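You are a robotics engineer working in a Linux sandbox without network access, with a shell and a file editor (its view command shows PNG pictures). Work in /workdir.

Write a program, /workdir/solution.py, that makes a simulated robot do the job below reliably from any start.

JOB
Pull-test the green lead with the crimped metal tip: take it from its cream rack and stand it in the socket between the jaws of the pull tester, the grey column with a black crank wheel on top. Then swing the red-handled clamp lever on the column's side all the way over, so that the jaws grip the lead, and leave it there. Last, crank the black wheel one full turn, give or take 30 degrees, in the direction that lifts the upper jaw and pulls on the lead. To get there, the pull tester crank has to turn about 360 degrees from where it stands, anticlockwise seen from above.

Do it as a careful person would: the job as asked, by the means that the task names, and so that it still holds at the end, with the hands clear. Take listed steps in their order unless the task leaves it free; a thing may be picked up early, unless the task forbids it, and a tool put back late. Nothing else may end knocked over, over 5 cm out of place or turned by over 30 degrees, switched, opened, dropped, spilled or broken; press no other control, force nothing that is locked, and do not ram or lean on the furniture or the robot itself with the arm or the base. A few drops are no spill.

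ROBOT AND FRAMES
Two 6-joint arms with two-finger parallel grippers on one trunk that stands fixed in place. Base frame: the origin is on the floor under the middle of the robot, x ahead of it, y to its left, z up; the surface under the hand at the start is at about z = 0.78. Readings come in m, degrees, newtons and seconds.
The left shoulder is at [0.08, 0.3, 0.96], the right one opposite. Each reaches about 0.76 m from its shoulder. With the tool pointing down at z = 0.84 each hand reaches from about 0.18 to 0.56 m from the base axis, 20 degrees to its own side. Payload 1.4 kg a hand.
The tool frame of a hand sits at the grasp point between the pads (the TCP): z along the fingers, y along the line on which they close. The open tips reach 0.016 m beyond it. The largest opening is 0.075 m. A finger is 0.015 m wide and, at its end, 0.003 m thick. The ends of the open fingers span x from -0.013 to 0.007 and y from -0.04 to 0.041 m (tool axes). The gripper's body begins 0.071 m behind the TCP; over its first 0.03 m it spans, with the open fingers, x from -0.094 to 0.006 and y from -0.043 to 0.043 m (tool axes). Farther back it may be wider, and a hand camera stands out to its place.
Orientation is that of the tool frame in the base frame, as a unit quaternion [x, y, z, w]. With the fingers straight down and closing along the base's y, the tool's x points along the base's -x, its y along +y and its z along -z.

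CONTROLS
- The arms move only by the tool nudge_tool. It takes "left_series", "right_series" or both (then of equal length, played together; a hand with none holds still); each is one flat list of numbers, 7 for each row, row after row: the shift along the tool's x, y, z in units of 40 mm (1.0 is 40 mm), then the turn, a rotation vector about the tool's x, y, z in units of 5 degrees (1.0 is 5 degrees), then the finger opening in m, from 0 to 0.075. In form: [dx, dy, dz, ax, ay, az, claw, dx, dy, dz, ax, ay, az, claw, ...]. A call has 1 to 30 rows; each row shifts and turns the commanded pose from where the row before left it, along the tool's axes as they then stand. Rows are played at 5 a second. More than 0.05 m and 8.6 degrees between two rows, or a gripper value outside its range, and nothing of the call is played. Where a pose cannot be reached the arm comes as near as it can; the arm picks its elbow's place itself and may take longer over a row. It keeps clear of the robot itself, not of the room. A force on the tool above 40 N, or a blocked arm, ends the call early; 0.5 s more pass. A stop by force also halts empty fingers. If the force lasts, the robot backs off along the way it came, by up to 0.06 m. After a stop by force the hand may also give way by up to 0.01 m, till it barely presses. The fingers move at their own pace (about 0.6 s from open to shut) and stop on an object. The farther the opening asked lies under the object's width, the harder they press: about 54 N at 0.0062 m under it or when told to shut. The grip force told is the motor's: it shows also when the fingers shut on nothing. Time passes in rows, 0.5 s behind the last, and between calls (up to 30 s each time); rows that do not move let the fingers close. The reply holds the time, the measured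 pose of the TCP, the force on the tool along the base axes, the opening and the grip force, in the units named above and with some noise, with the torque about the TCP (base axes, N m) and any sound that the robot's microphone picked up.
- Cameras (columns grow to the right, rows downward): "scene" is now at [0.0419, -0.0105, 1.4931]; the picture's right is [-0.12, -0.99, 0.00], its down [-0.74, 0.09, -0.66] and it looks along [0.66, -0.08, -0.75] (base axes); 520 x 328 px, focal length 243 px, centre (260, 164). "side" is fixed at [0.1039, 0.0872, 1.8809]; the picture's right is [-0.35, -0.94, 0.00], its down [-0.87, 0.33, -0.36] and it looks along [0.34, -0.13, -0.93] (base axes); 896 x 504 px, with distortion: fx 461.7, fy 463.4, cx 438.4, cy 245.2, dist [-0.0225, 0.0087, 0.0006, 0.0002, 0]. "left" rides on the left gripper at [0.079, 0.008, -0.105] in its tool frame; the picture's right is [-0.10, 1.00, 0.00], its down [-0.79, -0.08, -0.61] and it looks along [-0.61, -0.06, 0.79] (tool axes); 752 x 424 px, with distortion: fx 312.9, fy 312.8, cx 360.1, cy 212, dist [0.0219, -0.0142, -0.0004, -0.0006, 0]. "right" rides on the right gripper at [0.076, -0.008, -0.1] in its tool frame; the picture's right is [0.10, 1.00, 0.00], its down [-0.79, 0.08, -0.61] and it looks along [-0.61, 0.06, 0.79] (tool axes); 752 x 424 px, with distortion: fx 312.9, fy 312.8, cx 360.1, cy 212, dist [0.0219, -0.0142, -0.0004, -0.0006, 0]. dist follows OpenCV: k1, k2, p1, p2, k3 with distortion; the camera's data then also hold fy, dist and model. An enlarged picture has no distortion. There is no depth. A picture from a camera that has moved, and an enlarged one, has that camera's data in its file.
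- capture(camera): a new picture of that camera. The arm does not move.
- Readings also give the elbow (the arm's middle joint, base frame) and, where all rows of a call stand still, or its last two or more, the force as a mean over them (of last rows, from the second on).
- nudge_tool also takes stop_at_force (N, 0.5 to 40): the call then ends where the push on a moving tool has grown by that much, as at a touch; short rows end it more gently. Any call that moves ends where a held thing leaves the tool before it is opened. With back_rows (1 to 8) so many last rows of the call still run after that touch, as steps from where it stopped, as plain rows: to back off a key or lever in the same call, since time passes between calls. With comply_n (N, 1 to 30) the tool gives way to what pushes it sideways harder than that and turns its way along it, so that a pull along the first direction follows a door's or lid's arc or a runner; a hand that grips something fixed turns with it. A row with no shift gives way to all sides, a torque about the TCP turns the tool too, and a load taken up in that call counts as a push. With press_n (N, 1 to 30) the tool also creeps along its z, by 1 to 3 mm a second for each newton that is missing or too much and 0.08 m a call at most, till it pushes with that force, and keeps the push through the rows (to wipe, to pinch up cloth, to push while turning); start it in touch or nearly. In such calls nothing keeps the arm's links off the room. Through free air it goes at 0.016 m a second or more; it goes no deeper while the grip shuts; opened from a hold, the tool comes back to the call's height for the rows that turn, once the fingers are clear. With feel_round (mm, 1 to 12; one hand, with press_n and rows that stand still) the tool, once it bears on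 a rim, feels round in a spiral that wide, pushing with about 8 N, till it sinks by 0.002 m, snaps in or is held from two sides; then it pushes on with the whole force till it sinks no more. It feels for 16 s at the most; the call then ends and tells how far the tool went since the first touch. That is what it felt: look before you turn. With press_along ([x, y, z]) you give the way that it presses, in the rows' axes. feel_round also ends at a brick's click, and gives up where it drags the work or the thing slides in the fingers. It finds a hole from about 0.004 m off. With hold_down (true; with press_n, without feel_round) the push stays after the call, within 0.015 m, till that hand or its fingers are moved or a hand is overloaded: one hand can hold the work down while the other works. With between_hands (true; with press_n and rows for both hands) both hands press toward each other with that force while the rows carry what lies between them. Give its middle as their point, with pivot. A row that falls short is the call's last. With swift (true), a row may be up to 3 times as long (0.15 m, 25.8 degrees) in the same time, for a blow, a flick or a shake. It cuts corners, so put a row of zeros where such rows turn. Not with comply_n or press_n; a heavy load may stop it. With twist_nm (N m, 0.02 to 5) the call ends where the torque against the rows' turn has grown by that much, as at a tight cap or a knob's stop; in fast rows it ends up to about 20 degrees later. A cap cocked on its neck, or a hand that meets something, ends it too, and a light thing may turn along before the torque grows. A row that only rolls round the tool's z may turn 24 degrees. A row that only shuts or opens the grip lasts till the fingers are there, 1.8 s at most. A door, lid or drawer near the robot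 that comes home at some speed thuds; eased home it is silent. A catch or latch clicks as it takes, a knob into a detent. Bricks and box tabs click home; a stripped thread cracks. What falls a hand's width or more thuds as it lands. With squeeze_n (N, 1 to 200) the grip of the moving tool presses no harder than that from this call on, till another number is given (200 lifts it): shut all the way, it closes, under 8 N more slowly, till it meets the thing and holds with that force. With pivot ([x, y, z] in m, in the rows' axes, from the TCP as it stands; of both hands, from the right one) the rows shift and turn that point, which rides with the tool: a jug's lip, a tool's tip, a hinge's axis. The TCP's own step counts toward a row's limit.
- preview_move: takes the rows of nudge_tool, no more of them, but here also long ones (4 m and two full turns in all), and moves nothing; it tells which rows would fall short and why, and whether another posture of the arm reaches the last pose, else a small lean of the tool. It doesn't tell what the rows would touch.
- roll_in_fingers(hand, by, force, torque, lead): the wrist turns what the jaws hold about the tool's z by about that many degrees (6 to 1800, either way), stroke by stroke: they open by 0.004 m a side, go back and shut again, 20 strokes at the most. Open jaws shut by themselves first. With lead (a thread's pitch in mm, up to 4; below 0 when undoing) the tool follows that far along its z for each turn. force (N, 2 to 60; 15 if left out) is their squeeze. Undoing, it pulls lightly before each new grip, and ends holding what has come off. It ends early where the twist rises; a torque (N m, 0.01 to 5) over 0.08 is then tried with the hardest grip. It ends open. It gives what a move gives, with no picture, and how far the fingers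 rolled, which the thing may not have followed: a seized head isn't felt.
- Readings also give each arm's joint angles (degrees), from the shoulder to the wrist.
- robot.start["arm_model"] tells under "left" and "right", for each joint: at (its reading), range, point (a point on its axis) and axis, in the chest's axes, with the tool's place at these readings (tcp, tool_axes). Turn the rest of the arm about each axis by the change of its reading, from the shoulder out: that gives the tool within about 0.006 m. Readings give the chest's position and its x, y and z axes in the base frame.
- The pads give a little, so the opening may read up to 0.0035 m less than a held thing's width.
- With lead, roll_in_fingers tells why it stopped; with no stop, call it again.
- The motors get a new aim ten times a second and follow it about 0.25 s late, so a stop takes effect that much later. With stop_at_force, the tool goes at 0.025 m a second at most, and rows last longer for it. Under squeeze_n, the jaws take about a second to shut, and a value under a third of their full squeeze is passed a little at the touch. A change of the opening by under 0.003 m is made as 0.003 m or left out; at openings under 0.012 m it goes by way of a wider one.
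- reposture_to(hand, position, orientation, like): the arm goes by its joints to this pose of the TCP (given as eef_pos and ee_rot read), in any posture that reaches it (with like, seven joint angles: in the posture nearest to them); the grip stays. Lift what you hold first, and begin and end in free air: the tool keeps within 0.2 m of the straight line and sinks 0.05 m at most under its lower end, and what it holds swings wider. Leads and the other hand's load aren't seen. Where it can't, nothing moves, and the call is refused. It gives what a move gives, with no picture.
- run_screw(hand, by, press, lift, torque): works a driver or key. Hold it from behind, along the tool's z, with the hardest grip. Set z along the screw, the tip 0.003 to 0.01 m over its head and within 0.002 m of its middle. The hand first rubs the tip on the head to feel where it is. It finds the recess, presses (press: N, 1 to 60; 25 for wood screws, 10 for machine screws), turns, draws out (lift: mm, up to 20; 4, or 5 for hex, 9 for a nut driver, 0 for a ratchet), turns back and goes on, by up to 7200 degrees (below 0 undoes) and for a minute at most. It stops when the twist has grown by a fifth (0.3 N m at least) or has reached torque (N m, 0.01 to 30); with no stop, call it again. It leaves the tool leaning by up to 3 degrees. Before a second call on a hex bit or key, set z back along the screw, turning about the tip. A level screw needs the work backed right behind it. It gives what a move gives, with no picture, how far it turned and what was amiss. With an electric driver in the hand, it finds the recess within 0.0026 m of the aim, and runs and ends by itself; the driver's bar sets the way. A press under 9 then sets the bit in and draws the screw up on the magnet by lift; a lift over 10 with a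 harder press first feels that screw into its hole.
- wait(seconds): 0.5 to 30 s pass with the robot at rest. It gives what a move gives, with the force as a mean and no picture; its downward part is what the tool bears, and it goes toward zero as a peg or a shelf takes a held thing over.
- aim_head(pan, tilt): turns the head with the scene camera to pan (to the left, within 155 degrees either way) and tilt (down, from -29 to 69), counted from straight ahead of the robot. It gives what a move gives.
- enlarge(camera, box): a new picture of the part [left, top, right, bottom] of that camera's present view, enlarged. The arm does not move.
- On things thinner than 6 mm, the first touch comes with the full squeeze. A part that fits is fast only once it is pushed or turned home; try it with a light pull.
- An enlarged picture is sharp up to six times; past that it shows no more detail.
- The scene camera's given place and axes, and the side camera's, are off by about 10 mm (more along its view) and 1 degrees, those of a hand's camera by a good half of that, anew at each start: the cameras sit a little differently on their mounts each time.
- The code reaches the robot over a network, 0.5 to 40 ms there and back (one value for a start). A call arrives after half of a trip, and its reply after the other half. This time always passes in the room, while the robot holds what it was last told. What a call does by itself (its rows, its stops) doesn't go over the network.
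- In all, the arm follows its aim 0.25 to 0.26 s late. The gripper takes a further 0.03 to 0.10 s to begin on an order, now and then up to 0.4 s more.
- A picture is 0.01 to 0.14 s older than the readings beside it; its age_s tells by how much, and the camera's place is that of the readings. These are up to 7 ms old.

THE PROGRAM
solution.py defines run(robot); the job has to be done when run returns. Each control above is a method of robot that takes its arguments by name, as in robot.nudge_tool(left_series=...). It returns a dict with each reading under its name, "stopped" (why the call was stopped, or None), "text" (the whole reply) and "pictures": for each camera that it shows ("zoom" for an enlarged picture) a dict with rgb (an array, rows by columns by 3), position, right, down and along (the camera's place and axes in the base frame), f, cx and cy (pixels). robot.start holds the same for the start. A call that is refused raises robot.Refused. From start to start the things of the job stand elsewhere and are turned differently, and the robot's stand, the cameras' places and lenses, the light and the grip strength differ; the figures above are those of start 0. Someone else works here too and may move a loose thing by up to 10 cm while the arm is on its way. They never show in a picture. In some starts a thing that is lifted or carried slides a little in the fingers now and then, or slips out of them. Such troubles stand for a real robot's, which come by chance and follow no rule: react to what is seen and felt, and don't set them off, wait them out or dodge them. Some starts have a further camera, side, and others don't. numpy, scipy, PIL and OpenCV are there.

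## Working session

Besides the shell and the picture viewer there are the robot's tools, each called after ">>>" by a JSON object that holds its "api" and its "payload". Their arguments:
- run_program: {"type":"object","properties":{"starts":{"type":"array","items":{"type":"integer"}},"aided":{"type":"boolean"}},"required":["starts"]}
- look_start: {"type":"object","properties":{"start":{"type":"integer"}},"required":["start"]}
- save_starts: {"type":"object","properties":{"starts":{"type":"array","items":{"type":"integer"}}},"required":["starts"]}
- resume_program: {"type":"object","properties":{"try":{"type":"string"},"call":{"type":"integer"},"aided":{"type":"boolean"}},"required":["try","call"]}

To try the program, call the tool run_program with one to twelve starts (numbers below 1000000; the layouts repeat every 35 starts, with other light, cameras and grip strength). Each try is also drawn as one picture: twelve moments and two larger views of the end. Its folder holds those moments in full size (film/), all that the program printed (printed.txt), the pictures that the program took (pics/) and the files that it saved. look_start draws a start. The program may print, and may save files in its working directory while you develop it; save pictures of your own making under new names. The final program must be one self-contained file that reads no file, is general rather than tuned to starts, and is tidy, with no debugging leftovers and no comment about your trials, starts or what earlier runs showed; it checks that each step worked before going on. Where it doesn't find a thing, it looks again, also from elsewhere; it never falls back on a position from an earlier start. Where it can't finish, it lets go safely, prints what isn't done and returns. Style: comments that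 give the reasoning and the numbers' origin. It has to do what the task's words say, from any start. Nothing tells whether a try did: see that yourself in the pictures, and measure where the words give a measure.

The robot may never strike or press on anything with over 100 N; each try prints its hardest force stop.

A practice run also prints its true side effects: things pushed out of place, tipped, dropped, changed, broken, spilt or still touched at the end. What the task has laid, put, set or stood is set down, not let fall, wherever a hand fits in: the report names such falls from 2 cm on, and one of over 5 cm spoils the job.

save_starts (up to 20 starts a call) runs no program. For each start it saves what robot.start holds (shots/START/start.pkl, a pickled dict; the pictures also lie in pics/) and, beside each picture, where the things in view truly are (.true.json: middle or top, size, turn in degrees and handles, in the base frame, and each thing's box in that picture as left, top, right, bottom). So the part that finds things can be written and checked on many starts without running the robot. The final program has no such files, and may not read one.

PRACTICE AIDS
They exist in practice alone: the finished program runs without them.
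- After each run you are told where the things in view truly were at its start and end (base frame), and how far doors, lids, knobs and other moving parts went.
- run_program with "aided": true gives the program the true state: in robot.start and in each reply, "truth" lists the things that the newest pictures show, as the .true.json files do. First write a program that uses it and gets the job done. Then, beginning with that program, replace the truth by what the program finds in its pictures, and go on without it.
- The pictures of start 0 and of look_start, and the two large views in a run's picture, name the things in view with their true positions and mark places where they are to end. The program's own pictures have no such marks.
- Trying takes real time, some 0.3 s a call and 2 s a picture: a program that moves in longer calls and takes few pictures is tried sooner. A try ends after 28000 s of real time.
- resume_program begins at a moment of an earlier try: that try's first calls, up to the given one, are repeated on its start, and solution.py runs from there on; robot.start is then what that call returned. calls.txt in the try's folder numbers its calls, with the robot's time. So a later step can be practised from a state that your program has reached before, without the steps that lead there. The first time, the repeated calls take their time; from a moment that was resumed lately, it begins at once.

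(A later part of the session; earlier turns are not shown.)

View /tmp/chk_534117.png

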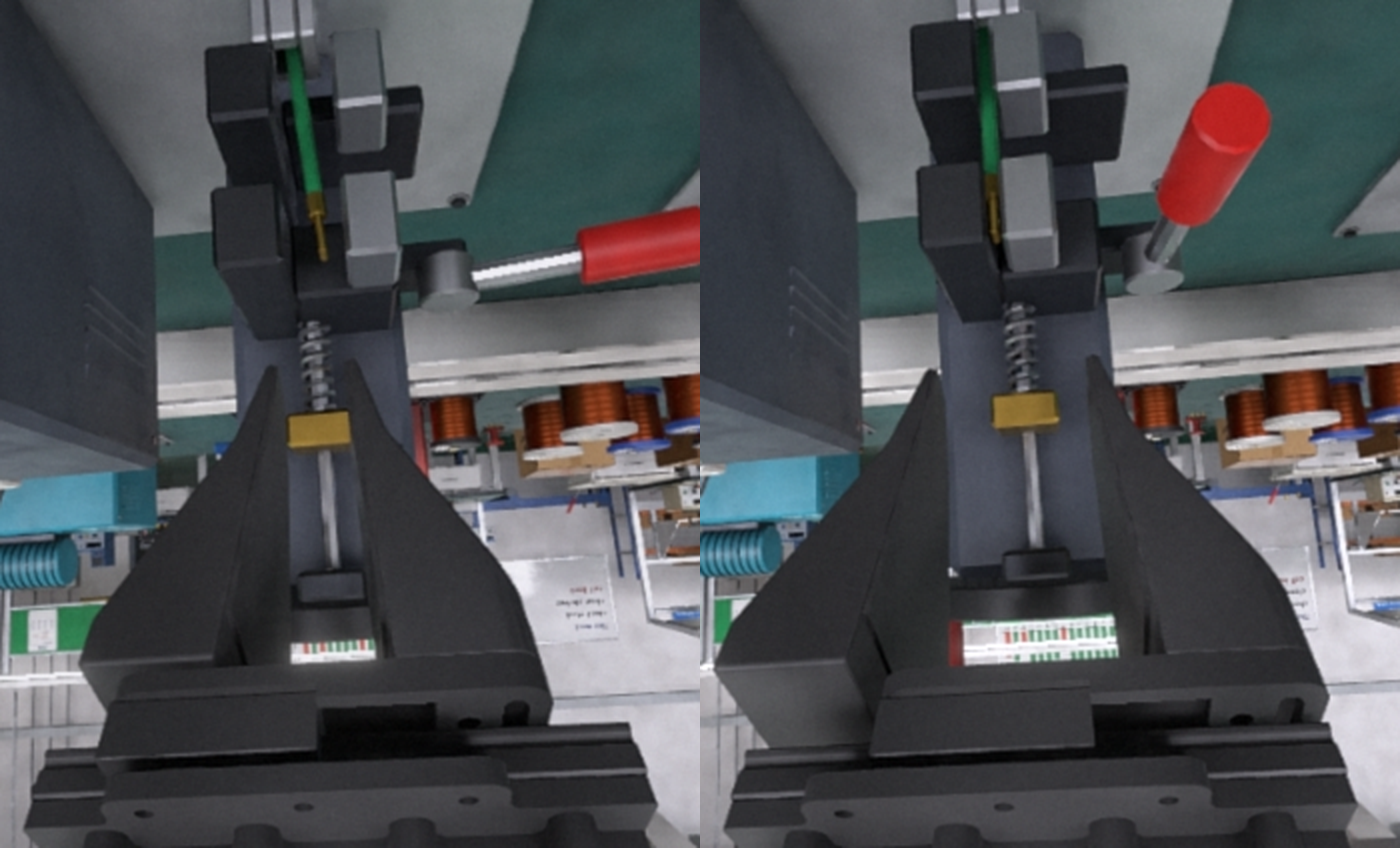

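>>> {"api": "run_program", "payload": {"starts": [48,57,60,63,64,65,83,92,95,98,99,100]}}

```text
start 48: the simulator could not run this start; take another

start 57: the program ran to its end; ended at 362 s after 238 calls; force stops 0; side effects: none; picture: runs/031_start57/film.png
truly, at the start (base frame, m): crimped lead middle [0.384, -0.09, 0.847], turned -180.0 degrees; pull tester lead socket top [0.51, -0.03, 0.8], turned -90.0 degrees; pull tester clamp lever middle [0.541, 0.056, 0.91], turned to 0.0 degrees (shut 0.0, open 70.0); pull tester crank middle [0.605, -0.035, 1.032], turned to -0.0 degrees (shut 0.0, open 360.0); bare lead middle [0.33, 0.37, 0.847], turned 0.0 degrees; parts bin middle [0.33, -0.38, 0.802], turned -90.0 degrees; crimped lead middle [0.384, -0.21, 0.847], turned 180.0 degrees; crimped lead middle [0.384, -0.17, 0.847], turned 180.0 degrees; bare lead middle [0.33, 0.45, 0.847], turned 0.0 degrees; terminal reel middle [0.33, 0.17, 0.791], turned -1.0 degrees; crimping machine start button middle [0.471, 0.299, 0.843], slid to -0.0 (shut 0.0, open 0.004); lead rack middle [0.33, 0.45, 0.804], turned -90.0 degrees; pull tester zero button middle [0.471, -0.245, 0.843], slid to -0.0 (shut 0.0, open 0.004); crimping machine power switch middle [0.468, 0.357, 0.84], turned to -0.0 degrees (shut 0.0, open 90.0); crimped lead middle [0.384, -0.13, 0.847], turned 180.0 degrees; bare lead middle [0.33, 0.49, 0.847], turned 0.0 degrees
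truly, at the end (base frame, m): crimped lead middle [0.512, -0.032, 0.863], turned -180.0 degrees; pull tester lead socket top [0.51, -0.03, 0.8], turned -90.0 degrees; pull tester clamp lever middle [0.513, 0.024, 0.91], turned to 70.0 degrees (shut 0.0, open 70.0); pull tester crank middle [0.606, -0.035, 1.032], turned to 366.0 degrees (shut 0.0, open 360.0); crimped lead middle [0.384, -0.21, 0.847], turned 180.0 degrees; bare lead middle [0.33, 0.45, 0.847], turned 0.0 degrees; crimped lead middle [0.384, -0.17, 0.847], turned 180.0 degrees; crimping machine start button middle [0.471, 0.299, 0.843], slid to -0.0 (shut 0.0, open 0.004); parts bin middle [0.33, -0.38, 0.802], turned -90.0 degrees; crimping machine power switch middle [0.468, 0.357, 0.84], turned to -0.0 degrees (shut 0.0, open 90.0); pull tester zero button middle [0.471, -0.245, 0.843], slid to -0.0 (shut 0.0, open 0.004); terminal reel middle [0.33, 0.17, 0.791], turned -1.0 degrees; lead rack middle [0.33, 0.45, 0.804], turned -90.0 degrees; bare lead middle [0.33, 0.49, 0.847], turned 0.0 degrees; crimped lead middle [0.384, -0.13, 0.847], turned 180.0 degrees; pull tester power switch middle [0.468, -0.187, 0.84], turned to -0.0 degrees (shut 0.0, open 90.0)
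truly, parts that move: pull tester clamp lever turns from 0 (shut) to 70 (open) degrees: 0 at the start, 0 to 70 on the way, 70 at the end; pull tester crank turns from 0 (shut) to 360 (open) degrees: -0 at the start, -0 to 366 on the way, 366 at the end; crimping machine start button slides from 0 (shut) to 4 (open) mm: -0 at the start, -0 to -0 on the way, -0 at the end; pull tester zero button slides from 0 (shut) to 4 (open) mm: -0 at the start, -0 to -0 on the way, -0 at the end; crimping machine power switch turns from 0 (shut) to 90 (open) degrees: -0 at the start, -0 to -0 on the way, -0 at the end; pull tester upper jaw slides from 0 (shut) to 18 (open) mm: 0 at the start, 0 to 14.4 on the way, 14.4 at the end; pull tester lead nut slides from 0 (shut) to 40 (open) mm: -0 at the start, -0 to 10.2 on the way, 10.2 at the end; pull tester pulling head slides from 0 (shut) to 42 (open) mm: 0 at the start, 0 to 2 on the way, 1.6 at the end
Done: the lead is clamped in the tester, and the crank has made one turn.

start 60: the simulator could not run this start; take another

start 63: the program ran to its end; ended at 360 s after 238 calls; force stops 0; side effects: none; picture: runs/031_start63/film.png
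truly, at the start (base frame, m): crimped lead middle [0.33, 0.133, 0.847], turned -180.0 degrees; pull tester lead socket top [0.51, 0.07, 0.8], turned -90.0 degrees; pull tester clamp lever middle [0.541, 0.156, 0.91], turned to 0.0 degrees (shut 0.0, open 70.0); pull tester crank middle [0.605, 0.065, 1.032], turned to -0.0 degrees (shut 0.0, open 360.0); terminal reel middle [0.33, 0.27, 0.791], turned -1.0 degrees; parts bin middle [0.33, -0.28, 0.802], turned -90.0 degrees; crimped lead middle [0.33, 0.173, 0.847], turned 180.0 degrees; bare lead middle [0.33, 0.47, 0.847], turned 0.0 degrees; pull tester zero button middle [0.471, -0.145, 0.843], slid to -0.0 (shut 0.0, open 0.004); sleeved lead middle [0.33, -0.47, 0.847], turned 0.0 degrees; crimped lead middle [0.33, 0.093, 0.847], turned 180.0 degrees; sleeved lead middle [0.33, -0.51, 0.847], turned 0.0 degrees; lead rack middle [0.33, 0.093, 0.804], turned 90.0 degrees; pull tester power switch middle [0.468, -0.087, 0.84], turned to -0.0 degrees (shut 0.0, open 90.0); crimped lead middle [0.33, 0.053, 0.847], turned 180.0 degrees; lead rack middle [0.33, 0.55, 0.804], turned -90.0 degrees
truly, at the end (base frame, m): crimped lead middle [0.51, 0.068, 0.863], turned -180.0 degrees; pull tester lead socket top [0.51, 0.07, 0.8], turned -90.0 degrees; pull tester clamp lever middle [0.513, 0.124, 0.91], turned to 70.0 degrees (shut 0.0, open 70.0); pull tester crank middle [0.605, 0.065, 1.032], turned to 362.8 degrees (shut 0.0, open 360.0); crimped lead middle [0.33, 0.173, 0.847], turned -180.0 degrees; parts bin middle [0.33, -0.28, 0.802], turned -90.0 degrees; terminal reel middle [0.33, 0.27, 0.791], turned -1.0 degrees; pull tester zero button middle [0.471, -0.145, 0.843], slid to -0.0 (shut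 0.0, open 0.004); sleeved lead middle [0.33, -0.47, 0.847], turned 0.0 degrees; crimped lead middle [0.33, 0.093, 0.847], turned -180.0 degrees; sleeved lead middle [0.33, -0.51, 0.847], turned 0.0 degrees; pull tester power switch middle [0.468, -0.087, 0.84], turned to -0.0 degrees (shut 0.0, open 90.0); lead rack middle [0.33, 0.093, 0.804], turned 90.0 degrees; bare lead middle [0.33, 0.55, 0.847], turned 0.0 degrees; crimped lead middle [0.33, 0.053, 0.847], turned -180.0 degrees; sleeved lead middle [0.33, -0.55, 0.847], turned 0.0 degrees
truly, parts that move: pull tester clamp lever turns from 0 (shut) to 70 (open) degrees: 0 at the start, 0 to 70 on the way, 70 at the end; pull tester crank turns from 0 (shut) to 360 (open) degrees: -0 at the start, -0 to 362.9 on the way, 362.8 at the end; pull tester zero button slides from 0 (shut) to 4 (open) mm: -0 at the start, -0 to -0 on the way, -0 at the end; pull tester power switch turns from 0 (shut) to 90 (open) degrees: -0 at the start, -0 to -0 on the way, -0 at the end; pull tester upper jaw slides from 0 (shut) to 18 (open) mm: 0 at the start, 0 to 14.4 on the way, 14.4 at the end; pull tester lead nut slides from 0 (shut) to 40 (open) mm: -0 at the start, -0 to 10.1 on the way, 10.1 at the end; pull tester pulling head slides from 0 (shut) to 42 (open) mm: 0 at the start, 0 to 1.9 on the way, 1.5 at the end; pull tester lower jaw slides from 0 (shut) to 18 (open) mm: 0 at the start, 0 to 14.2 on the way, 14.2 at the end
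Done: the lead is clamped in the tester, and the crank has made one turn.

start 64: the program ran to its end; ended at 343 s after 229 calls; force stops 0; side effects: none; picture: runs/031_start64/film.png
truly, at the start (base frame, m): crimped lead middle [0.33, -0.036, 0.847], turned -180.0 degrees; pull tester lead socket top [0.51, 0.07, 0.8], turned -90.0 degrees; pull tester clamp lever middle [0.541, 0.156, 0.91], turned to 0.0 degrees (shut 0.0, open 70.0); pull tester crank middle [0.605, 0.065, 1.032], turned to -0.0 degrees (shut 0.0, open 360.0); terminal reel middle [0.33, 0.27, 0.791], turned -1.0 degrees; parts bin middle [0.33, -0.28, 0.802], turned -90.0 degrees; crimped lead middle [0.33, -0.156, 0.847], turned 180.0 degrees; bare lead middle [0.33, 0.47, 0.847], turned 0.0 degrees; pull tester zero button middle [0.471, -0.145, 0.843], slid to -0.0 (shut 0.0, open 0.004); sleeved lead middle [0.33, -0.47, 0.847], turned 0.0 degrees; crimping machine start button middle [0.471, 0.399, 0.843], slid to -0.0 (shut 0.0, open 0.004); crimped lead middle [0.33, -0.116, 0.847], turned 180.0 degrees; pull tester power switch middle [0.468, -0.087, 0.84], turned to -0.0 degrees (shut 0.0, open 90.0); crimping machine power switch middle [0.468, 0.457, 0.84], turned to -0.0 degrees (shut 0.0, open 90.0); crimped lead middle [0.33, -0.076, 0.847], turned 180.0 degrees; lead rack middle [0.33, -0.076, 0.804], turned 90.0 degrees
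truly, at the end (base frame, m): crimped lead middle [0.51, 0.068, 0.863], turned 180.0 degrees; pull tester lead socket top [0.51, 0.07, 0.8], turned -90.0 degrees; pull tester clamp lever middle [0.513, 0.124, 0.91], turned to 70.0 degrees (shut 0.0, open 70.0); pull tester crank middle [0.605, 0.065, 1.032], turned to 359.8 degrees (shut 0.0, open 360.0); crimped lead middle [0.33, -0.156, 0.847], turned 180.0 degrees; parts bin middle [0.33, -0.28, 0.802], turned -90.0 degrees; terminal reel middle [0.33, 0.27, 0.791], turned -1.0 degrees; bare lead middle [0.33, 0.47, 0.847], turned 0.0 degrees; pull tester zero button middle [0.471, -0.145, 0.843], slid to -0.0 (shut 0.0, open 0.004); crimped lead middle [0.33, -0.116, 0.847], turned 180.0 degrees; crimping machine start button middle [0.471, 0.399, 0.843], slid to -0.0 (shut 0.0, open 0.004); sleeved lead middle [0.33, -0.47, 0.847], turned 0.0 degrees; crimped lead middle [0.33, -0.076, 0.847], turned 180.0 degrees; pull tester power switch middle [0.468, -0.087, 0.84], turned to -0.0 degrees (shut 0.0, open 90.0); crimping machine power switch middle [0.468, 0.457, 0.84], turned to -0.0 degrees (shut 0.0, open 90.0); lead rack middle [0.33, -0.076, 0.804], turned 90.0 degrees
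truly, parts that move: pull tester clamp lever turns from 0 (shut) to 70 (open) degrees: 0 at the start, 0 to 70 on the way, 70 at the end; pull tester crank turns from 0 (shut) to 360 (open) degrees: -0 at the start, -0 to 359.9 on the way, 359.8 at the end; pull tester zero button slides from 0 (shut) to 4 (open) mm: -0 at the start, -0 to -0 on the way, -0 at the end; crimping machine start button slides from 0 (shut) to 4 (open) mm: -0 at the start, -0 to -0 on the way, -0 at the end; pull tester power switch turns from 0 (shut) to 90 (open) degrees: -0 at the start, -0 to -0 on the way, -0 at the end; crimping machine power switch turns from 0 (shut) to 90 (open) degrees: -0 at the start, -0 to -0 on the way, -0 at the end; pull tester upper jaw slides from 0 (shut) to 18 (open) mm: 0 at the start, 0 to 14.4 on the way, 14.4 at the end; pull tester lead nut slides from 0 (shut) to 40 (open) mm: -0 at the start, -0 to 10 on the way, 10 at the end
Done: the lead is clamped in the tester, and the crank has made one turn.

start 65: the simulator could not run this start; take another

start 83: the simulator could not run this start; take another

start 92: the simulator could not run this start; take another

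start 95: the program ran to its end; ended at 348 s after 231 calls; force stops 0; side effects: none; picture: runs/031_start95/film.png
truly, at the start (base frame, m): pull tester lead socket top [0.51, -0.03, 0.8], turned -90.0 degrees; pull tester clamp lever middle [0.541, 0.056, 0.91], turned to 0.0 degrees (shut 0.0, open 70.0); pull tester crank middle [0.605, -0.035, 1.032], turned to -0.0 degrees (shut 0.0, open 360.0); bare lead middle [0.33, 0.37, 0.847], turned 0.0 degrees; crimped lead middle [0.255, -0.21, 0.847], turned 180.0 degrees; parts bin middle [0.33, -0.38, 0.802], turned -90.0 degrees; crimped lead middle [0.255, -0.17, 0.847], turned 180.0 degrees; bare lead middle [0.33, 0.45, 0.847], turned 0.0 degrees; terminal reel middle [0.33, 0.17, 0.791], turned -1.0 degrees; crimping machine start button middle [0.471, 0.299, 0.843], slid to -0.0 (shut 0.0, open 0.004); lead rack middle [0.33, 0.45, 0.804], turned -90.0 degrees; pull tester zero button middle [0.471, -0.245, 0.843], slid to -0.0 (shut 0.0, open 0.004); crimping machine power switch middle [0.468, 0.357, 0.84], turned to -0.0 degrees (shut 0.0, open 90.0); crimped lead middle [0.255, -0.13, 0.847], turned 180.0 degrees; bare lead middle [0.33, 0.49, 0.847], turned 0.0 degrees; lead rack middle [0.255, -0.13, 0.804], turned 90.0 degrees
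truly, at the end (base frame, m): crimped lead middle [0.51, -0.032, 0.863], turned 180.0 degrees; pull tester lead socket top [0.51, -0.03, 0.8], turned -90.0 degrees; pull tester clamp lever middle [0.513, 0.024, 0.91], turned to 70.0 degrees (shut 0.0, open 70.0); pull tester crank middle [0.605, -0.035, 1.032], turned to 365.1 degrees (shut 0.0, open 360.0); bare lead middle [0.33, 0.37, 0.847], turned 0.0 degrees; crimped lead middle [0.255, -0.21, 0.847], turned 180.0 degrees; crimped lead middle [0.255, -0.17, 0.847], turned 180.0 degrees; bare lead middle [0.33, 0.45, 0.847], turned 0.0 degrees; crimping machine start button middle [0.471, 0.299, 0.843], slid to -0.0 (shut 0.0, open 0.004); parts bin middle [0.33, -0.38, 0.802], turned -90.0 degrees; pull tester zero button middle [0.471, -0.245, 0.843], slid to -0.0 (shut 0.0, open 0.004); crimping machine power switch middle [0.468, 0.357, 0.84], turned to -0.0 degrees (shut 0.0, open 90.0); terminal reel middle [0.33, 0.17, 0.791], turned -1.0 degrees; crimped lead middle [0.255, -0.13, 0.847], turned 180.0 degrees; lead rack middle [0.33, 0.45, 0.804], turned -90.0 degrees; pull tester power switch middle [0.468, -0.187, 0.84], turned to -0.0 degrees (shut 0.0, open 90.0)
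truly, parts that move: pull tester clamp lever turns from 0 (shut) to 70 (open) degrees: 0 at the start, 0 to 70 on the way, 70 at the end; pull tester crank turns from 0 (shut) to 360 (open) degrees: -0 at the start, -0 to 365.1 on the way, 365.1 at the end; crimping machine start button slides from 0 (shut) to 4 (open) mm: -0 at the start, -0 to -0 on the way, -0 at the end; pull tester zero button slides from 0 (shut) to 4 (open) mm: -0 at the start, -0 to -0 on the way, -0 at the end; crimping machine power switch turns from 0 (shut) to 90 (open) degrees: -0 at the start, -0 to -0 on the way, -0 at the end; pull tester upper jaw slides from 0 (shut) to 18 (open) mm: 0 at the start, 0 to 14.4 on the way, 14.4 at the end; pull tester lead nut slides from 0 (shut) to 40 (open) mm: -0 at the start, -0 to 10.1 on the way, 10.1 at the end; pull tester pulling head slides from 0 (shut) to 42 (open) mm: 0 at the start, 0 to 2 on the way, 1.6 at the end
Done: the lead is clamped in the tester, and the crank has made one turn.

start 98: the program ran to its end; ended at 352 s after 236 calls; force stops 0; side effects: none; picture: runs/031_start98/film.png
truly, at the start (base frame, m): crimped lead middle [0.33, 0.133, 0.847], turned -180.0 degrees; pull tester lead socket top [0.51, 0.07, 0.8], turned -90.0 degrees; pull tester clamp lever middle [0.541, 0.156, 0.91], turned to 0.0 degrees (shut 0.0, open 70.0); pull tester crank middle [0.605, 0.065, 1.032], turned to -0.0 degrees (shut 0.0, open 360.0); terminal reel middle [0.33, 0.27, 0.791], turned -1.0 degrees; parts bin middle [0.33, -0.28, 0.802], turned -90.0 degrees; crimped lead middle [0.33, 0.173, 0.847], turned 180.0 degrees; bare lead middle [0.33, 0.47, 0.847], turned 0.0 degrees; pull tester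 zero button middle [0.471, -0.145, 0.843], slid to -0.0 (shut 0.0, open 0.004); sleeved lead middle [0.33, -0.47, 0.847], turned 0.0 degrees; crimping machine start button middle [0.471, 0.399, 0.843], slid to -0.0 (shut 0.0, open 0.004); crimped lead middle [0.33, 0.093, 0.847], turned 180.0 degrees; sleeved lead middle [0.33, -0.51, 0.847], turned 0.0 degrees; lead rack middle [0.33, 0.093, 0.804], turned 90.0 degrees; crimping machine power switch middle [0.468, 0.457, 0.84], turned to -0.0 degrees (shut 0.0, open 90.0); pull tester power switch middle [0.468, -0.087, 0.84], turned to -0.0 degrees (shut 0.0, open 90.0)
truly, at the end (base frame, m): crimped lead middle [0.51, 0.068, 0.863], turned 180.0 degrees; pull tester lead socket top [0.51, 0.07, 0.8], turned -90.0 degrees; pull tester clamp lever middle [0.513, 0.124, 0.91], turned to 70.0 degrees (shut 0.0, open 70.0); pull tester crank middle [0.605, 0.065, 1.032], turned to 364.2 degrees (shut 0.0, open 360.0); parts bin middle [0.33, -0.28, 0.802], turned -90.0 degrees; terminal reel middle [0.33, 0.27, 0.791], turned -1.0 degrees; bare lead middle [0.33, 0.47, 0.847], turned 0.0 degrees; pull tester zero button middle [0.471, -0.145, 0.843], slid to -0.0 (shut 0.0, open 0.004); sleeved lead middle [0.33, -0.47, 0.847], turned 0.0 degrees; crimping machine start button middle [0.471, 0.399, 0.843], slid to -0.0 (shut 0.0, open 0.004); sleeved lead middle [0.33, -0.51, 0.847], turned 0.0 degrees; pull tester power switch middle [0.468, -0.087, 0.84], turned to -0.0 degrees (shut 0.0, open 90.0); crimping machine power switch middle [0.468, 0.457, 0.84], turned to -0.0 degrees (shut 0.0, open 90.0); bare lead middle [0.33, 0.55, 0.847], turned 0.0 degrees; lead rack middle [0.33, 0.093, 0.804], turned 90.0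 degrees; sleeved lead middle [0.33, -0.55, 0.847], turned 0.0 degrees
truly, parts that move: pull tester clamp lever turns from 0 (shut) to 70 (open) degrees: 0 at the start, 0 to 70 on the way, 70 at the end; pull tester crank turns from 0 (shut) to 360 (open) degrees: -0 at the start, -0 to 364.2 on the way, 364.2 at the end; pull tester zero button slides from 0 (shut) to 4 (open) mm: -0 at the start, -0 to -0 on the way, -0 at the end; crimping machine start button slides from 0 (shut) to 4 (open) mm: -0 at the start, -0 to -0 on the way, -0 at the end; crimping machine power switch turns from 0 (shut) to 90 (open) degrees: -0 at the start, -0 to -0 on the way, -0 at the end; pull tester power switch turns from 0 (shut) to 90 (open) degrees: -0 at the start, -0 to -0 on the way, -0 at the end; pull tester upper jaw slides from 0 (shut) to 18 (open) mm: 0 at the start, 0 to 14.4 on the way, 14.4 at the end; pull tester lead nut slides from 0 (shut) to 40 (open) mm: -0 at the start, -0 to 10.1 on the way, 10.1 at the end
Done: the lead is clamped in the tester, and the crank has made one turn.

start 99: the program ran to its end; ended at 345 s after 229 calls; force stops 0; side effects: none; picture: runs/031_start99/film.png
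truly, at the start (base frame, m): crimped lead middle [0.33, -0.036, 0.847], turned -180.0 degrees; pull tester lead socket top [0.51, 0.07, 0.8], turned -90.0 degrees; pull tester clamp lever middle [0.541, 0.156, 0.91], turned to 0.0 degrees (shut 0.0, open 70.0); pull tester crank middle [0.605, 0.065, 1.032], turned to -0.0 degrees (shut 0.0, open 360.0); terminal reel middle [0.33, 0.27, 0.791], turned -1.0 degrees; parts bin middle [0.33, -0.28, 0.802], turned -90.0 degrees; crimped lead middle [0.33, -0.156, 0.847], turned 180.0 degrees; bare lead middle [0.33, 0.47, 0.847], turned 0.0 degrees; pull tester zero button middle [0.471, -0.145, 0.843], slid to -0.0 (shut 0.0, open 0.004); sleeved lead middle [0.33, -0.47, 0.847], turned 0.0 degrees; crimped lead middle [0.33, -0.116, 0.847], turned 180.0 degrees; pull tester power switch middle [0.468, -0.087, 0.84], turned to -0.0 degrees (shut 0.0, open 90.0); crimped lead middle [0.33, -0.076, 0.847], turned 180.0 degrees; lead rack middle [0.33, -0.076, 0.804], turned 90.0 degrees; bare lead middle [0.33, 0.55, 0.847], turned 0.0 degrees; lead rack middle [0.33, 0.55, 0.804], turned -90.0 degrees
truly, at the end (base frame, m): crimped lead middle [0.513, 0.068, 0.863], turned -180.0 degrees; pull tester lead socket top [0.51, 0.07, 0.8], turned -90.0 degrees; pull tester clamp lever middle [0.513, 0.124, 0.91], turned to 70.0 degrees (shut 0.0, open 70.0); pull tester crank middle [0.605, 0.065, 1.032], turned to 363.6 degrees (shut 0.0, open 360.0); terminal reel middle [0.33, 0.27, 0.791], turned -1.0 degrees; parts bin middle [0.33, -0.28, 0.802], turned -90.0 degrees; crimped lead middle [0.33, -0.156, 0.847], turned 180.0 degrees; pull tester zero button middle [0.471, -0.145, 0.843], slid to -0.0 (shut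 0.0, open 0.004); sleeved lead middle [0.33, -0.47, 0.847], turned 0.0 degrees; crimped lead middle [0.33, -0.116, 0.847], turned 180.0 degrees; sleeved lead middle [0.33, -0.51, 0.847], turned 0.0 degrees; pull tester power switch middle [0.468, -0.087, 0.84], turned to -0.0 degrees (shut 0.0, open 90.0); crimped lead middle [0.33, -0.076, 0.847], turned 180.0 degrees; bare lead middle [0.33, 0.55, 0.847], turned 0.0 degrees; pull tester upper jaw middle [0.511, 0.078, 0.916], slid to 0.0144 (shut 0.0, open 0.018); sleeved lead middle [0.33, -0.55, 0.847], turned 0.0 degrees
truly, parts that move: pull tester clamp lever turns from 0 (shut) to 70 (open) degrees: 0 at the start, 0 to 70 on the way, 70 at the end; pull tester crank turns from 0 (shut) to 360 (open) degrees: -0 at the start, -0 to 363.7 on the way, 363.6 at the end; pull tester zero button slides from 0 (shut) to 4 (open) mm: -0 at the start, -0 to -0 on the way, -0 at the end; pull tester power switch turns from 0 (shut) to 90 (open) degrees: -0 at the start, -0 to -0 on the way, -0 at the end; pull tester upper jaw slides from 0 (shut) to 18 (open) mm: 0 at the start, 0 to 14.4 on the way, 14.4 at the end; pull tester lead nut slides from 0 (shut) to 40 (open) mm: -0 at the start, -0 to 10.1 on the way, 10.1 at the end; pull tester pulling head slides from 0 (shut) to 42 (open) mm: 0 at the start, 0 to 2.4 on the way, 2 at the end; pull tester lower jaw slides from 0 (shut) to 18 (open) mm: 0 at the start, 0 to 14.2 on the way, 14.2 at the end
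Done: the lead is clamped in the tester, and the crank has made one turn.

start 100: the program ran to its end; ended at 385 s after 262 calls; force stops 0; side effects: none; picture: runs/031_start100/film.png
truly, at the start (base frame, m): crimped lead middle [0.461, 0.01, 0.847], turned -180.0 degrees; pull tester lead socket top [0.56, 0.07, 0.8], turned -90.0 degrees; pull tester clamp lever middle [0.591, 0.156, 0.91], turned to 0.0 degrees (shut 0.0, open 70.0); pull tester crank middle [0.655, 0.065, 1.032], turned to -0.0 degrees (shut 0.0, open 360.0); parts bin middle [0.38, -0.28, 0.802], turned -90.0 degrees; terminal reel middle [0.38, 0.27, 0.791], turned -1.0 degrees; sleeved lead middle [0.38, -0.47, 0.847], turned 0.0 degrees; bare lead middle [0.38, 0.47, 0.847], turned 0.0 degrees; pull tester zero button middle [0.521, -0.145, 0.843], slid to -0.0 (shut 0.0, open 0.004); crimped lead middle [0.461, -0.11, 0.847], turned 180.0 degrees; crimping machine power switch middle [0.518, 0.457, 0.84], turned to -0.0 degrees (shut 0.0, open 90.0); sleeved lead middle [0.38, -0.51, 0.847], turned 0.0 degrees; crimped lead middle [0.461, -0.07, 0.847], turned 180.0 degrees; sleeved lead middle [0.38, -0.55, 0.847], turned 0.0 degrees; pull tester power switch middle [0.518, -0.087, 0.84], turned to -0.0 degrees (shut 0.0, open 90.0); bare lead middle [0.38, 0.55, 0.847], turned 0.0 degrees
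truly, at the end (base frame, m): crimped lead middle [0.562, 0.068, 0.863], turned -180.0 degrees; pull tester lead socket top [0.56, 0.07, 0.8], turned -90.0 degrees; pull tester clamp lever middle [0.563, 0.124, 0.91], turned to 70.0 degrees (shut 0.0, open 70.0); pull tester crank middle [0.655, 0.065, 1.032], turned to 356.3 degrees (shut 0.0, open 360.0); parts bin middle [0.38, -0.28, 0.802], turned -90.0 degrees; terminal reel middle [0.38, 0.27, 0.791], turned -1.0 degrees; crimping machine start button middle [0.521, 0.399, 0.843], slid to -0.0 (shut 0.0, open 0.004); bare lead middle [0.38, 0.47, 0.847], turned 0.0 degrees; sleeved lead middle [0.38, -0.47, 0.847], turned 0.0 degrees; pull tester zero button middle [0.521, -0.145, 0.843], slid to -0.0 (shut 0.0, open 0.004); crimped lead middle [0.461, -0.11, 0.847], turned -180.0 degrees; sleeved lead middle [0.38, -0.51, 0.847], turned 0.0 degrees; crimped lead middle [0.461, -0.07, 0.847], turned -180.0 degrees; pull tester power switch middle [0.518, -0.087, 0.84], turned to -0.0 degrees (shut 0.0, open 90.0); bare lead middle [0.38, 0.55, 0.847], turned 0.0 degrees; pull tester upper jaw middle [0.561, 0.078, 0.916], slid to 0.0144 (shut 0.0, open 0.018)
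truly, parts that move: pull tester clamp lever turns from 0 (shut) to 70 (open) degrees: 0 at the start, 0 to 70 on the way, 70 at the end; pull tester crank turns from 0 (shut) to 360 (open) degrees: -0 at the start, -0 to 356.3 on the way, 356.3 at the end; pull tester zero button slides from 0 (shut) to 4 (open) mm: -0 at the start, -0 to -0 on the way, -0 at the end; crimping machine power switch turns from 0 (shut) to 90 (open) degrees: -0 at the start, -0 to -0 on the way, -0 at the end; pull tester power switch turns from 0 (shut) to 90 (open) degrees: -0 at the start, -0 to -0 on the way, -0 at the end; pull tester upper jaw slides from 0 (shut) to 18 (open) mm: 0 at the start, 0 to 14.4 on the way, 14.4 at the end; pull tester lead nut slides from 0 (shut) to 40 (open) mm: -0 at the start, -0 to 9.9 on the way, 9.9 at the end; pull tester pulling head slides from 0 (shut) to 42 (open) mm: 0 at the start, 0 to 2 on the way, 1 at the end
Done: the lead is clamped in the tester, and the crank has made one turn.
```

>>> {"api": "run_program", "payload": {"starts": [118,153,188,223,258]}}

```text
start 118: the program ran to its end; ended at 364 s after 237 calls; force stops 0; side effects: none; picture: runs/032_start118/film.png
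truly, at the start (base frame, m): crimped lead middle [0.33, -0.053, 0.847], turned -180.0 degrees; pull tester lead socket top [0.51, -0.03, 0.8], turned -90.0 degrees; pull tester clamp lever middle [0.541, 0.056, 0.91], turned to 0.0 degrees (shut 0.0, open 70.0); pull tester crank middle [0.605, -0.035, 1.032], turned to -0.0 degrees (shut 0.0, open 360.0); bare lead middle [0.33, 0.37, 0.847], turned 0.0 degrees; parts bin middle [0.33, -0.38, 0.802], turned -90.0 degrees; crimped lead middle [0.33, -0.173, 0.847], turned 180.0 degrees; bare lead middle [0.33, 0.45, 0.847], turned 0.0 degrees; terminal reel middle [0.33, 0.17, 0.791], turned -1.0 degrees; crimping machine start button middle [0.471, 0.299, 0.843], slid to -0.0 (shut 0.0, open 0.004); lead rack middle [0.33, 0.45, 0.804], turned -90.0 degrees; crimped lead middle [0.33, -0.133, 0.847], turned 180.0 degrees; crimping machine power switch middle [0.468, 0.357, 0.84], turned to -0.0 degrees (shut 0.0, open 90.0); pull tester zero button middle [0.471, -0.245, 0.843], slid to -0.0 (shut 0.0, open 0.004); bare lead middle [0.33, 0.49, 0.847], turned 0.0 degrees; pull tester power switch middle [0.468, -0.187, 0.84], turned to -0.0 degrees (shut 0.0, open 90.0)
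truly, at the end (base frame, m): crimped lead middle [0.509, -0.032, 0.863], turned 180.0 degrees; pull tester lead socket top [0.51, -0.03, 0.8], turned -90.0 degrees; pull tester clamp lever middle [0.513, 0.024, 0.91], turned to 70.0 degrees (shut 0.0, open 70.0); pull tester crank middle [0.605, -0.035, 1.032], turned to 359.2 degrees (shut 0.0, open 360.0); crimped lead middle [0.33, -0.173, 0.847], turned -180.0 degrees; parts bin middle [0.33, -0.38, 0.802], turned -90.0 degrees; crimped lead middle [0.33, -0.133, 0.847], turned -180.0 degrees; pull tester zero button middle [0.471, -0.245, 0.843], slid to -0.0 (shut 0.0, open 0.004); crimping machine start button middle [0.471, 0.299, 0.843], slid to -0.0 (shut 0.0, open 0.004); terminal reel middle [0.33, 0.17, 0.791], turned -1.0 degrees; crimping machine power switch middle [0.468, 0.357, 0.84], turned to -0.0 degrees (shut 0.0, open 90.0); lead rack middle [0.33, 0.45, 0.804], turned -90.0 degrees; pull tester power switch middle [0.468, -0.187, 0.84], turned to -0.0 degrees (shut 0.0, open 90.0); crimped lead middle [0.33, -0.093, 0.847], turned -180.0 degrees; lead rack middle [0.33, -0.093, 0.804], turned 90.0 degrees; sleeved lead middle [0.33, -0.57, 0.847], turned 0.0 degrees
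truly, parts that move: pull tester clamp lever turns from 0 (shut) to 70 (open) degrees: 0 at the start, 0 to 70 on the way, 70 at the end; pull tester crank turns from 0 (shut) to 360 (open) degrees: -0 at the start, -0 to 359.3 on the way, 359.2 at the end; crimping machine start button slides from 0 (shut) to 4 (open) mm: -0 at the start, -0 to -0 on the way, -0 at the end; crimping machine power switch turns from 0 (shut) to 90 (open) degrees: -0 at the start, -0 to -0 on the way, -0 at the end; pull tester zero button slides from 0 (shut) to 4 (open) mm: -0 at the start, -0 to -0 on the way, -0 at the end; pull tester power switch turns from 0 (shut) to 90 (open) degrees: -0 at the start, -0 to -0 on the way, -0 at the end; pull tester upper jaw slides from 0 (shut) to 18 (open) mm: 0 at the start, 0 to 14.4 on the way, 14.4 at the end; pull tester lead nut slides from 0 (shut) to 40 (open) mm: -0 at the start, -0 to 10 on the way, 10 at the end
Done: the lead is clamped in the tester, and the crank has made one turn.

start 153: the simulator could not run this start; take another

start 188: the program ran to its end; ended at 334 s after 220 calls; force stops 0; side effects: none; picture: runs/032_start188/film.png
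truly, at the start (base frame, m): crimped lead middle [0.33, -0.053, 0.847], turned -180.0 degrees; pull tester lead socket top [0.51, -0.03, 0.8], turned -90.0 degrees; pull tester clamp lever middle [0.541, 0.056, 0.91], turned to 0.0 degrees (shut 0.0, open 70.0); pull tester crank middle [0.605, -0.035, 1.032], turned to -0.0 degrees (shut 0.0, open 360.0); bare lead middle [0.33, 0.37, 0.847], turned 0.0 degrees; parts bin middle [0.33, -0.38, 0.802], turned -90.0 degrees; crimped lead middle [0.33, -0.173, 0.847], turned 180.0 degrees; terminal reel middle [0.33, 0.17, 0.791], turned -1.0 degrees; bare lead middle [0.33, 0.45, 0.847], turned 0.0 degrees; crimping machine start button middle [0.471, 0.299, 0.843], slid to -0.0 (shut 0.0, open 0.004); crimped lead middle [0.33, -0.133, 0.847], turned 180.0 degrees; lead rack middle [0.33, 0.45, 0.804], turned -90.0 degrees; crimping machine power switch middle [0.468, 0.357, 0.84], turned to -0.0 degrees (shut 0.0, open 90.0); pull tester zero button middle [0.471, -0.245, 0.843], slid to -0.0 (shut 0.0, open 0.004); bare lead middle [0.33, 0.49, 0.847], turned 0.0 degrees; pull tester power switch middle [0.468, -0.187, 0.84], turned to -0.0 degrees (shut 0.0, open 90.0)
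truly, at the end (base frame, m): crimped lead middle [0.511, -0.032, 0.863], turned -180.0 degrees; pull tester lead socket top [0.51, -0.03, 0.8], turned -90.0 degrees; pull tester clamp lever middle [0.513, 0.024, 0.91], turned to 70.0 degrees (shut 0.0, open 70.0); pull tester crank middle [0.605, -0.035, 1.032], turned to 362.5 degrees (shut 0.0, open 360.0); crimped lead middle [0.33, -0.173, 0.847], turned 180.0 degrees; crimped lead middle [0.33, -0.133, 0.847], turned 180.0 degrees; parts bin middle [0.33, -0.38, 0.802], turned -90.0 degrees; pull tester zero button middle [0.471, -0.245, 0.843], slid to -0.0 (shut 0.0, open 0.004); crimping machine start button middle [0.471, 0.299, 0.843], slid to -0.0 (shut 0.0, open 0.004); crimping machine power switch middle [0.468, 0.357, 0.84], turned to -0.0 degrees (shut 0.0, open 90.0); pull tester power switch middle [0.468, -0.187, 0.84], turned to -0.0 degrees (shut 0.0, open 90.0); terminal reel middle [0.33, 0.17, 0.791], turned -1.0 degrees; lead rack middle [0.33, 0.45, 0.804], turned -90.0 degrees; crimped lead middle [0.33, -0.093, 0.847], turned 180.0 degrees; bare lead middle [0.33, 0.49, 0.847], turned 0.0 degrees; lead rack middle [0.33, -0.093, 0.804], turned 90.0 degrees
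truly, parts that move: pull tester clamp lever turns from 0 (shut) to 70 (open) degrees: 0 at the start, 0 to 70 on the way, 70 at the end; pull tester crank turns from 0 (shut) to 360 (open) degrees: -0 at the start, -0 to 362.6 on the way, 362.5 at the end; crimping machine start button slides from 0 (shut) to 4 (open) mm: -0 at the start, -0 to -0 on the way, -0 at the end; crimping machine power switch turns from 0 (shut) to 90 (open) degrees: -0 at the start, -0 to -0 on the way, -0 at the end; pull tester zero button slides from 0 (shut) to 4 (open) mm: -0 at the start, -0 to -0 on the way, -0 at the end; pull tester power switch turns from 0 (shut) to 90 (open) degrees: -0 at the start, -0 to -0 on the way, -0 at the end; pull tester upper jaw slides from 0 (shut) to 18 (open) mm: 0 at the start, 0 to 14.4 on the way, 14.4 at the end; pull tester lead nut slides from 0 (shut) to 40 (open) mm: -0 at the start, -0 to 10.1 on the way, 10.1 at the end
Done: the lead is clamped in the tester, and the crank has made one turn.

start 223: the program ran to its end; ended at 107 s after 69 calls; force stops 0; side effects: puller clamp was not taken as far as it goes; picture: runs/032_start223/film.png
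truly, at the start (base frame, m): crimped lead middle [0.33, -0.053, 0.847], turned -180.0 degrees; pull tester lead socket top [0.51, -0.03, 0.8], turned -90.0 degrees; pull tester clamp lever middle [0.541, 0.056, 0.91], turned to 0.0 degrees (shut 0.0, open 70.0); pull tester crank middle [0.605, -0.035, 1.032], turned to -0.0 degrees (shut 0.0, open 360.0); bare lead middle [0.33, 0.37, 0.847], turned 0.0 degrees; parts bin middle [0.33, -0.38, 0.802], turned -90.0 degrees; crimped lead middle [0.33, -0.173, 0.847], turned 180.0 degrees; bare lead middle [0.33, 0.45, 0.847], turned 0.0 degrees; terminal reel middle [0.33, 0.17, 0.791], turned -1.0 degrees; crimping machine start button middle [0.471, 0.299, 0.843], slid to -0.0 (shut 0.0, open 0.004); lead rack middle [0.33, 0.45, 0.804], turned -90.0 degrees; crimping machine power switch middle [0.468, 0.357, 0.84], turned to -0.0 degrees (shut 0.0, open 90.0); crimped lead middle [0.33, -0.133, 0.847], turned 180.0 degrees; pull tester zero button middle [0.471, -0.245, 0.843], slid to -0.0 (shut 0.0, open 0.004); bare lead middle [0.33, 0.49, 0.847], turned 0.0 degrees; pull tester power switch middle [0.468, -0.187, 0.84], turned to -0.0 degrees (shut 0.0, open 90.0)
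truly, at the end (base frame, m): crimped lead middle [0.512, -0.029, 0.859], turned -175.0 degrees; pull tester lead socket top [0.51, -0.03, 0.8], turned -90.0 degrees; pull tester clamp lever middle [0.541, 0.056, 0.91], turned to 0.0 degrees (shut 0.0, open 70.0); pull tester crank middle [0.605, -0.035, 1.032], turned to 0.0 degrees (shut 0.0, open 360.0); bare lead middle [0.33, 0.37, 0.847], turned 0.0 degrees; crimped lead middle [0.33, -0.173, 0.847], turned -180.0 degrees; crimped lead middle [0.33, -0.133, 0.847], turned -180.0 degrees; bare lead middle [0.33, 0.45, 0.847], turned 0.0 degrees; parts bin middle [0.33, -0.38, 0.802], turned -90.0 degrees; pull tester zero button middle [0.471, -0.245, 0.843], slid to -0.0 (shut 0.0, open 0.004); bare lead middle [0.33, 0.49, 0.847], turned 0.0 degrees; crimped lead middle [0.33, -0.093, 0.847], turned -180.0 degrees; lead rack middle [0.33, 0.45, 0.804], turned -90.0 degrees; crimping machine start button middle [0.471, 0.299, 0.843], slid to -0.0 (shut 0.0, open 0.004); crimping machine power switch middle [0.468, 0.357, 0.84], turned to -0.0 degrees (shut 0.0, open 90.0); pull tester power switch middle [0.468, -0.187, 0.84], turned to -0.0 degrees (shut 0.0, open 90.0)
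truly, parts that move: pull tester clamp lever turns from 0 (shut) to 70 (open) degrees: 0 at the start, 0 to 0 on the way, 0 at the end; pull tester crank turns from 0 (shut) to 360 (open) degrees: -0 at the start, -0 to -0 on the way, 0 at the end; crimping machine start button slides from 0 (shut) to 4 (open) mm: -0 at the start, -0 to -0 on the way, -0 at the end; crimping machine power switch turns from 0 (shut) to 90 (open) degrees: -0 at the start, -0 to -0 on the way, -0 at the end; pull tester zero button slides from 0 (shut) to 4 (open) mm: -0 at the start, -0 to -0 on the way, -0 at the end; pull tester power switch turns from 0 (shut) to 90 (open) degrees: -0 at the start, -0 to -0 on the way, -0 at the end; pull tester upper jaw slides from 0 (shut) to 18 (open) mm: 0 at the start, 0 to 0 on the way, 0 at the end; pull tester lead nut slides from 0 (shut) to 40 (open) mm: -0 at the start, -0 to -0 on the way, 0 at the end
Not done (the left hand does not get to where it is sent): the lead is not in the socket; the lever is not over; the crank has not made its one turn

start 258: the simulator could not run this start; take another
```

```bash
cd /workdir/runs/032_start223; cat printed.txt; cut -c1-260 calls.txt | tail -42; ls pics/*.png | tr '\n' ' '; cat /workdir/dev/dbg.py
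```

```text
Not done (the left hand does not get to where it is sent): the lead is not in the socket; the lever is not over; the crank has not made its one turn
28 45.3 s capture
29 47.7 s nudge_tool
30 51.1 s nudge_tool
31 51.1 s capture
32 52.4 s capture
33 53.7 s enlarge
34 55.9 s nudge_tool
35 55.9 s capture
36 58.4 s nudge_tool
37 59.7 s nudge_tool
38 61.1 s nudge_tool
39 62.2 s nudge_tool
40 63.4 s nudge_tool
41 64.5 s nudge_tool
42 64.5 s capture
43 65.7 s capture
44 67.0 s enlarge
45 68.2 s nudge_tool
46 69.3 s nudge_tool
47 70.5 s nudge_tool
48 71.6 s nudge_tool
49 72.8 s nudge_tool
50 72.8 s capture
51 74.0 s capture
52 75.2 s enlarge
53 76.6 s nudge_tool
54 78.0 s nudge_tool
55 79.3 s nudge_tool
56 80.7 s nudge_tool
57 82.0 s nudge_tool
58 83.1 s nudge_tool
59 84.3 s nudge_tool
60 85.4 s nudge_tool
61 86.4 s nudge_tool
62 87.3 s nudge_tool
63 93.4 s nudge_tool
64 95.2 s nudge_tool
65 96.3 s nudge_tool
66 97.6 s nudge_tool
67 99.2 s nudge_tool
68 103.2 s nudge_tool
69 107.3 s nudge_tool
pics/000_left.png pics/000_right.png pics/000_scene.png pics/000_side.png pics/002_scene.png pics/003_zoom.png pics/006_left.png pics/011_scene.png pics/012_zoom.png pics/015_left.png pics/017_left.png pics/027_left.png pics/029_left.png pics/034_left.png pics/038_left.png pics/039_right.png pics/040_zoom.png pics/043_left.png pics/051_left.png pics/052_right.png pics/054_zoom.png pics/061_left.png pics/062_right.png pics/063_zoom.png 

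np.set_printoptions(precision=1,suppress=True,linewidth=200)
_F=open('log.txt','w'); _S={'truth':{}, 'clock':0}
def _fmt(a):
    if isinstance(a,(float,np.floating)): return '%.2f'%a
    if isinstance(a,(tuple,list)): return '('+' '.join(_fmt(x) for x in a)+')'
    return str(a).replace('\n','')
def _tr():
    t=_S['truth']; o=''
    if 'pull tester clamp lever' in t: o+=' L%.1f'%t['pull tester clamp lever']['now']
    if 'pull tester crank' in t: o+=' C%.1f'%t['pull tester crank']['now']
    return o
def _note(self,*a):
    x=''
    if isinstance(self,Arm): x=' F%s w%.1f e%.0f'%(self.force,self.width,np.degrees(self.q[2]))+_tr()
    print('%.0f'%_S['clock'],*[_fmt(v) for v in a],x,file=_F,flush=True)
Job.note=_note; Arm.note=_note
_call=Job.call
def _c(self,control,**k):
    r=_call(self,control,**k); _S['clock']=r['clock']; _S['n']=_S.get('n',0)+1
    if 'truth' in r:
        T={}
        for t in r['truth']: T.setdefault(t['name'],t)
        _S['truth']=T
    ex=[l for l in r['text'].split('\n') if l.strip() and not any(l.startswith(k) for k in('clock','stops so far','stopped in','left_','right_','chest','head','left joints','right joints'))]
    if r['stopped'] or ex: _note(self,'!!',(r['stopped'] or '')[:70],' | '.join(ex)[:400])
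    return r
Job.call=_c
_go=Arm.go
def _g(self,*goals,**k):
    ok=_go(self,*goals,**k); _note(self,'go',self.side,ok,goals[-1][:3,3],gap(goals[-1],self.pose)*[1,1,1,57,57,57]); return ok
Arm.go=_g
_pic=Job.picture
def _p(self,cam):
    r=self.robot.capture(camera=cam)
    if 'truth' in r and self.holding() and cam=='left':
        for t in r['truth']:
            if t['name']=='crimped lead': _note(self,'    true lead',np.array(t['centre'])*1000,t['tilt']); break
    return View(r['pictures'][cam])
Job.picture=_p
```

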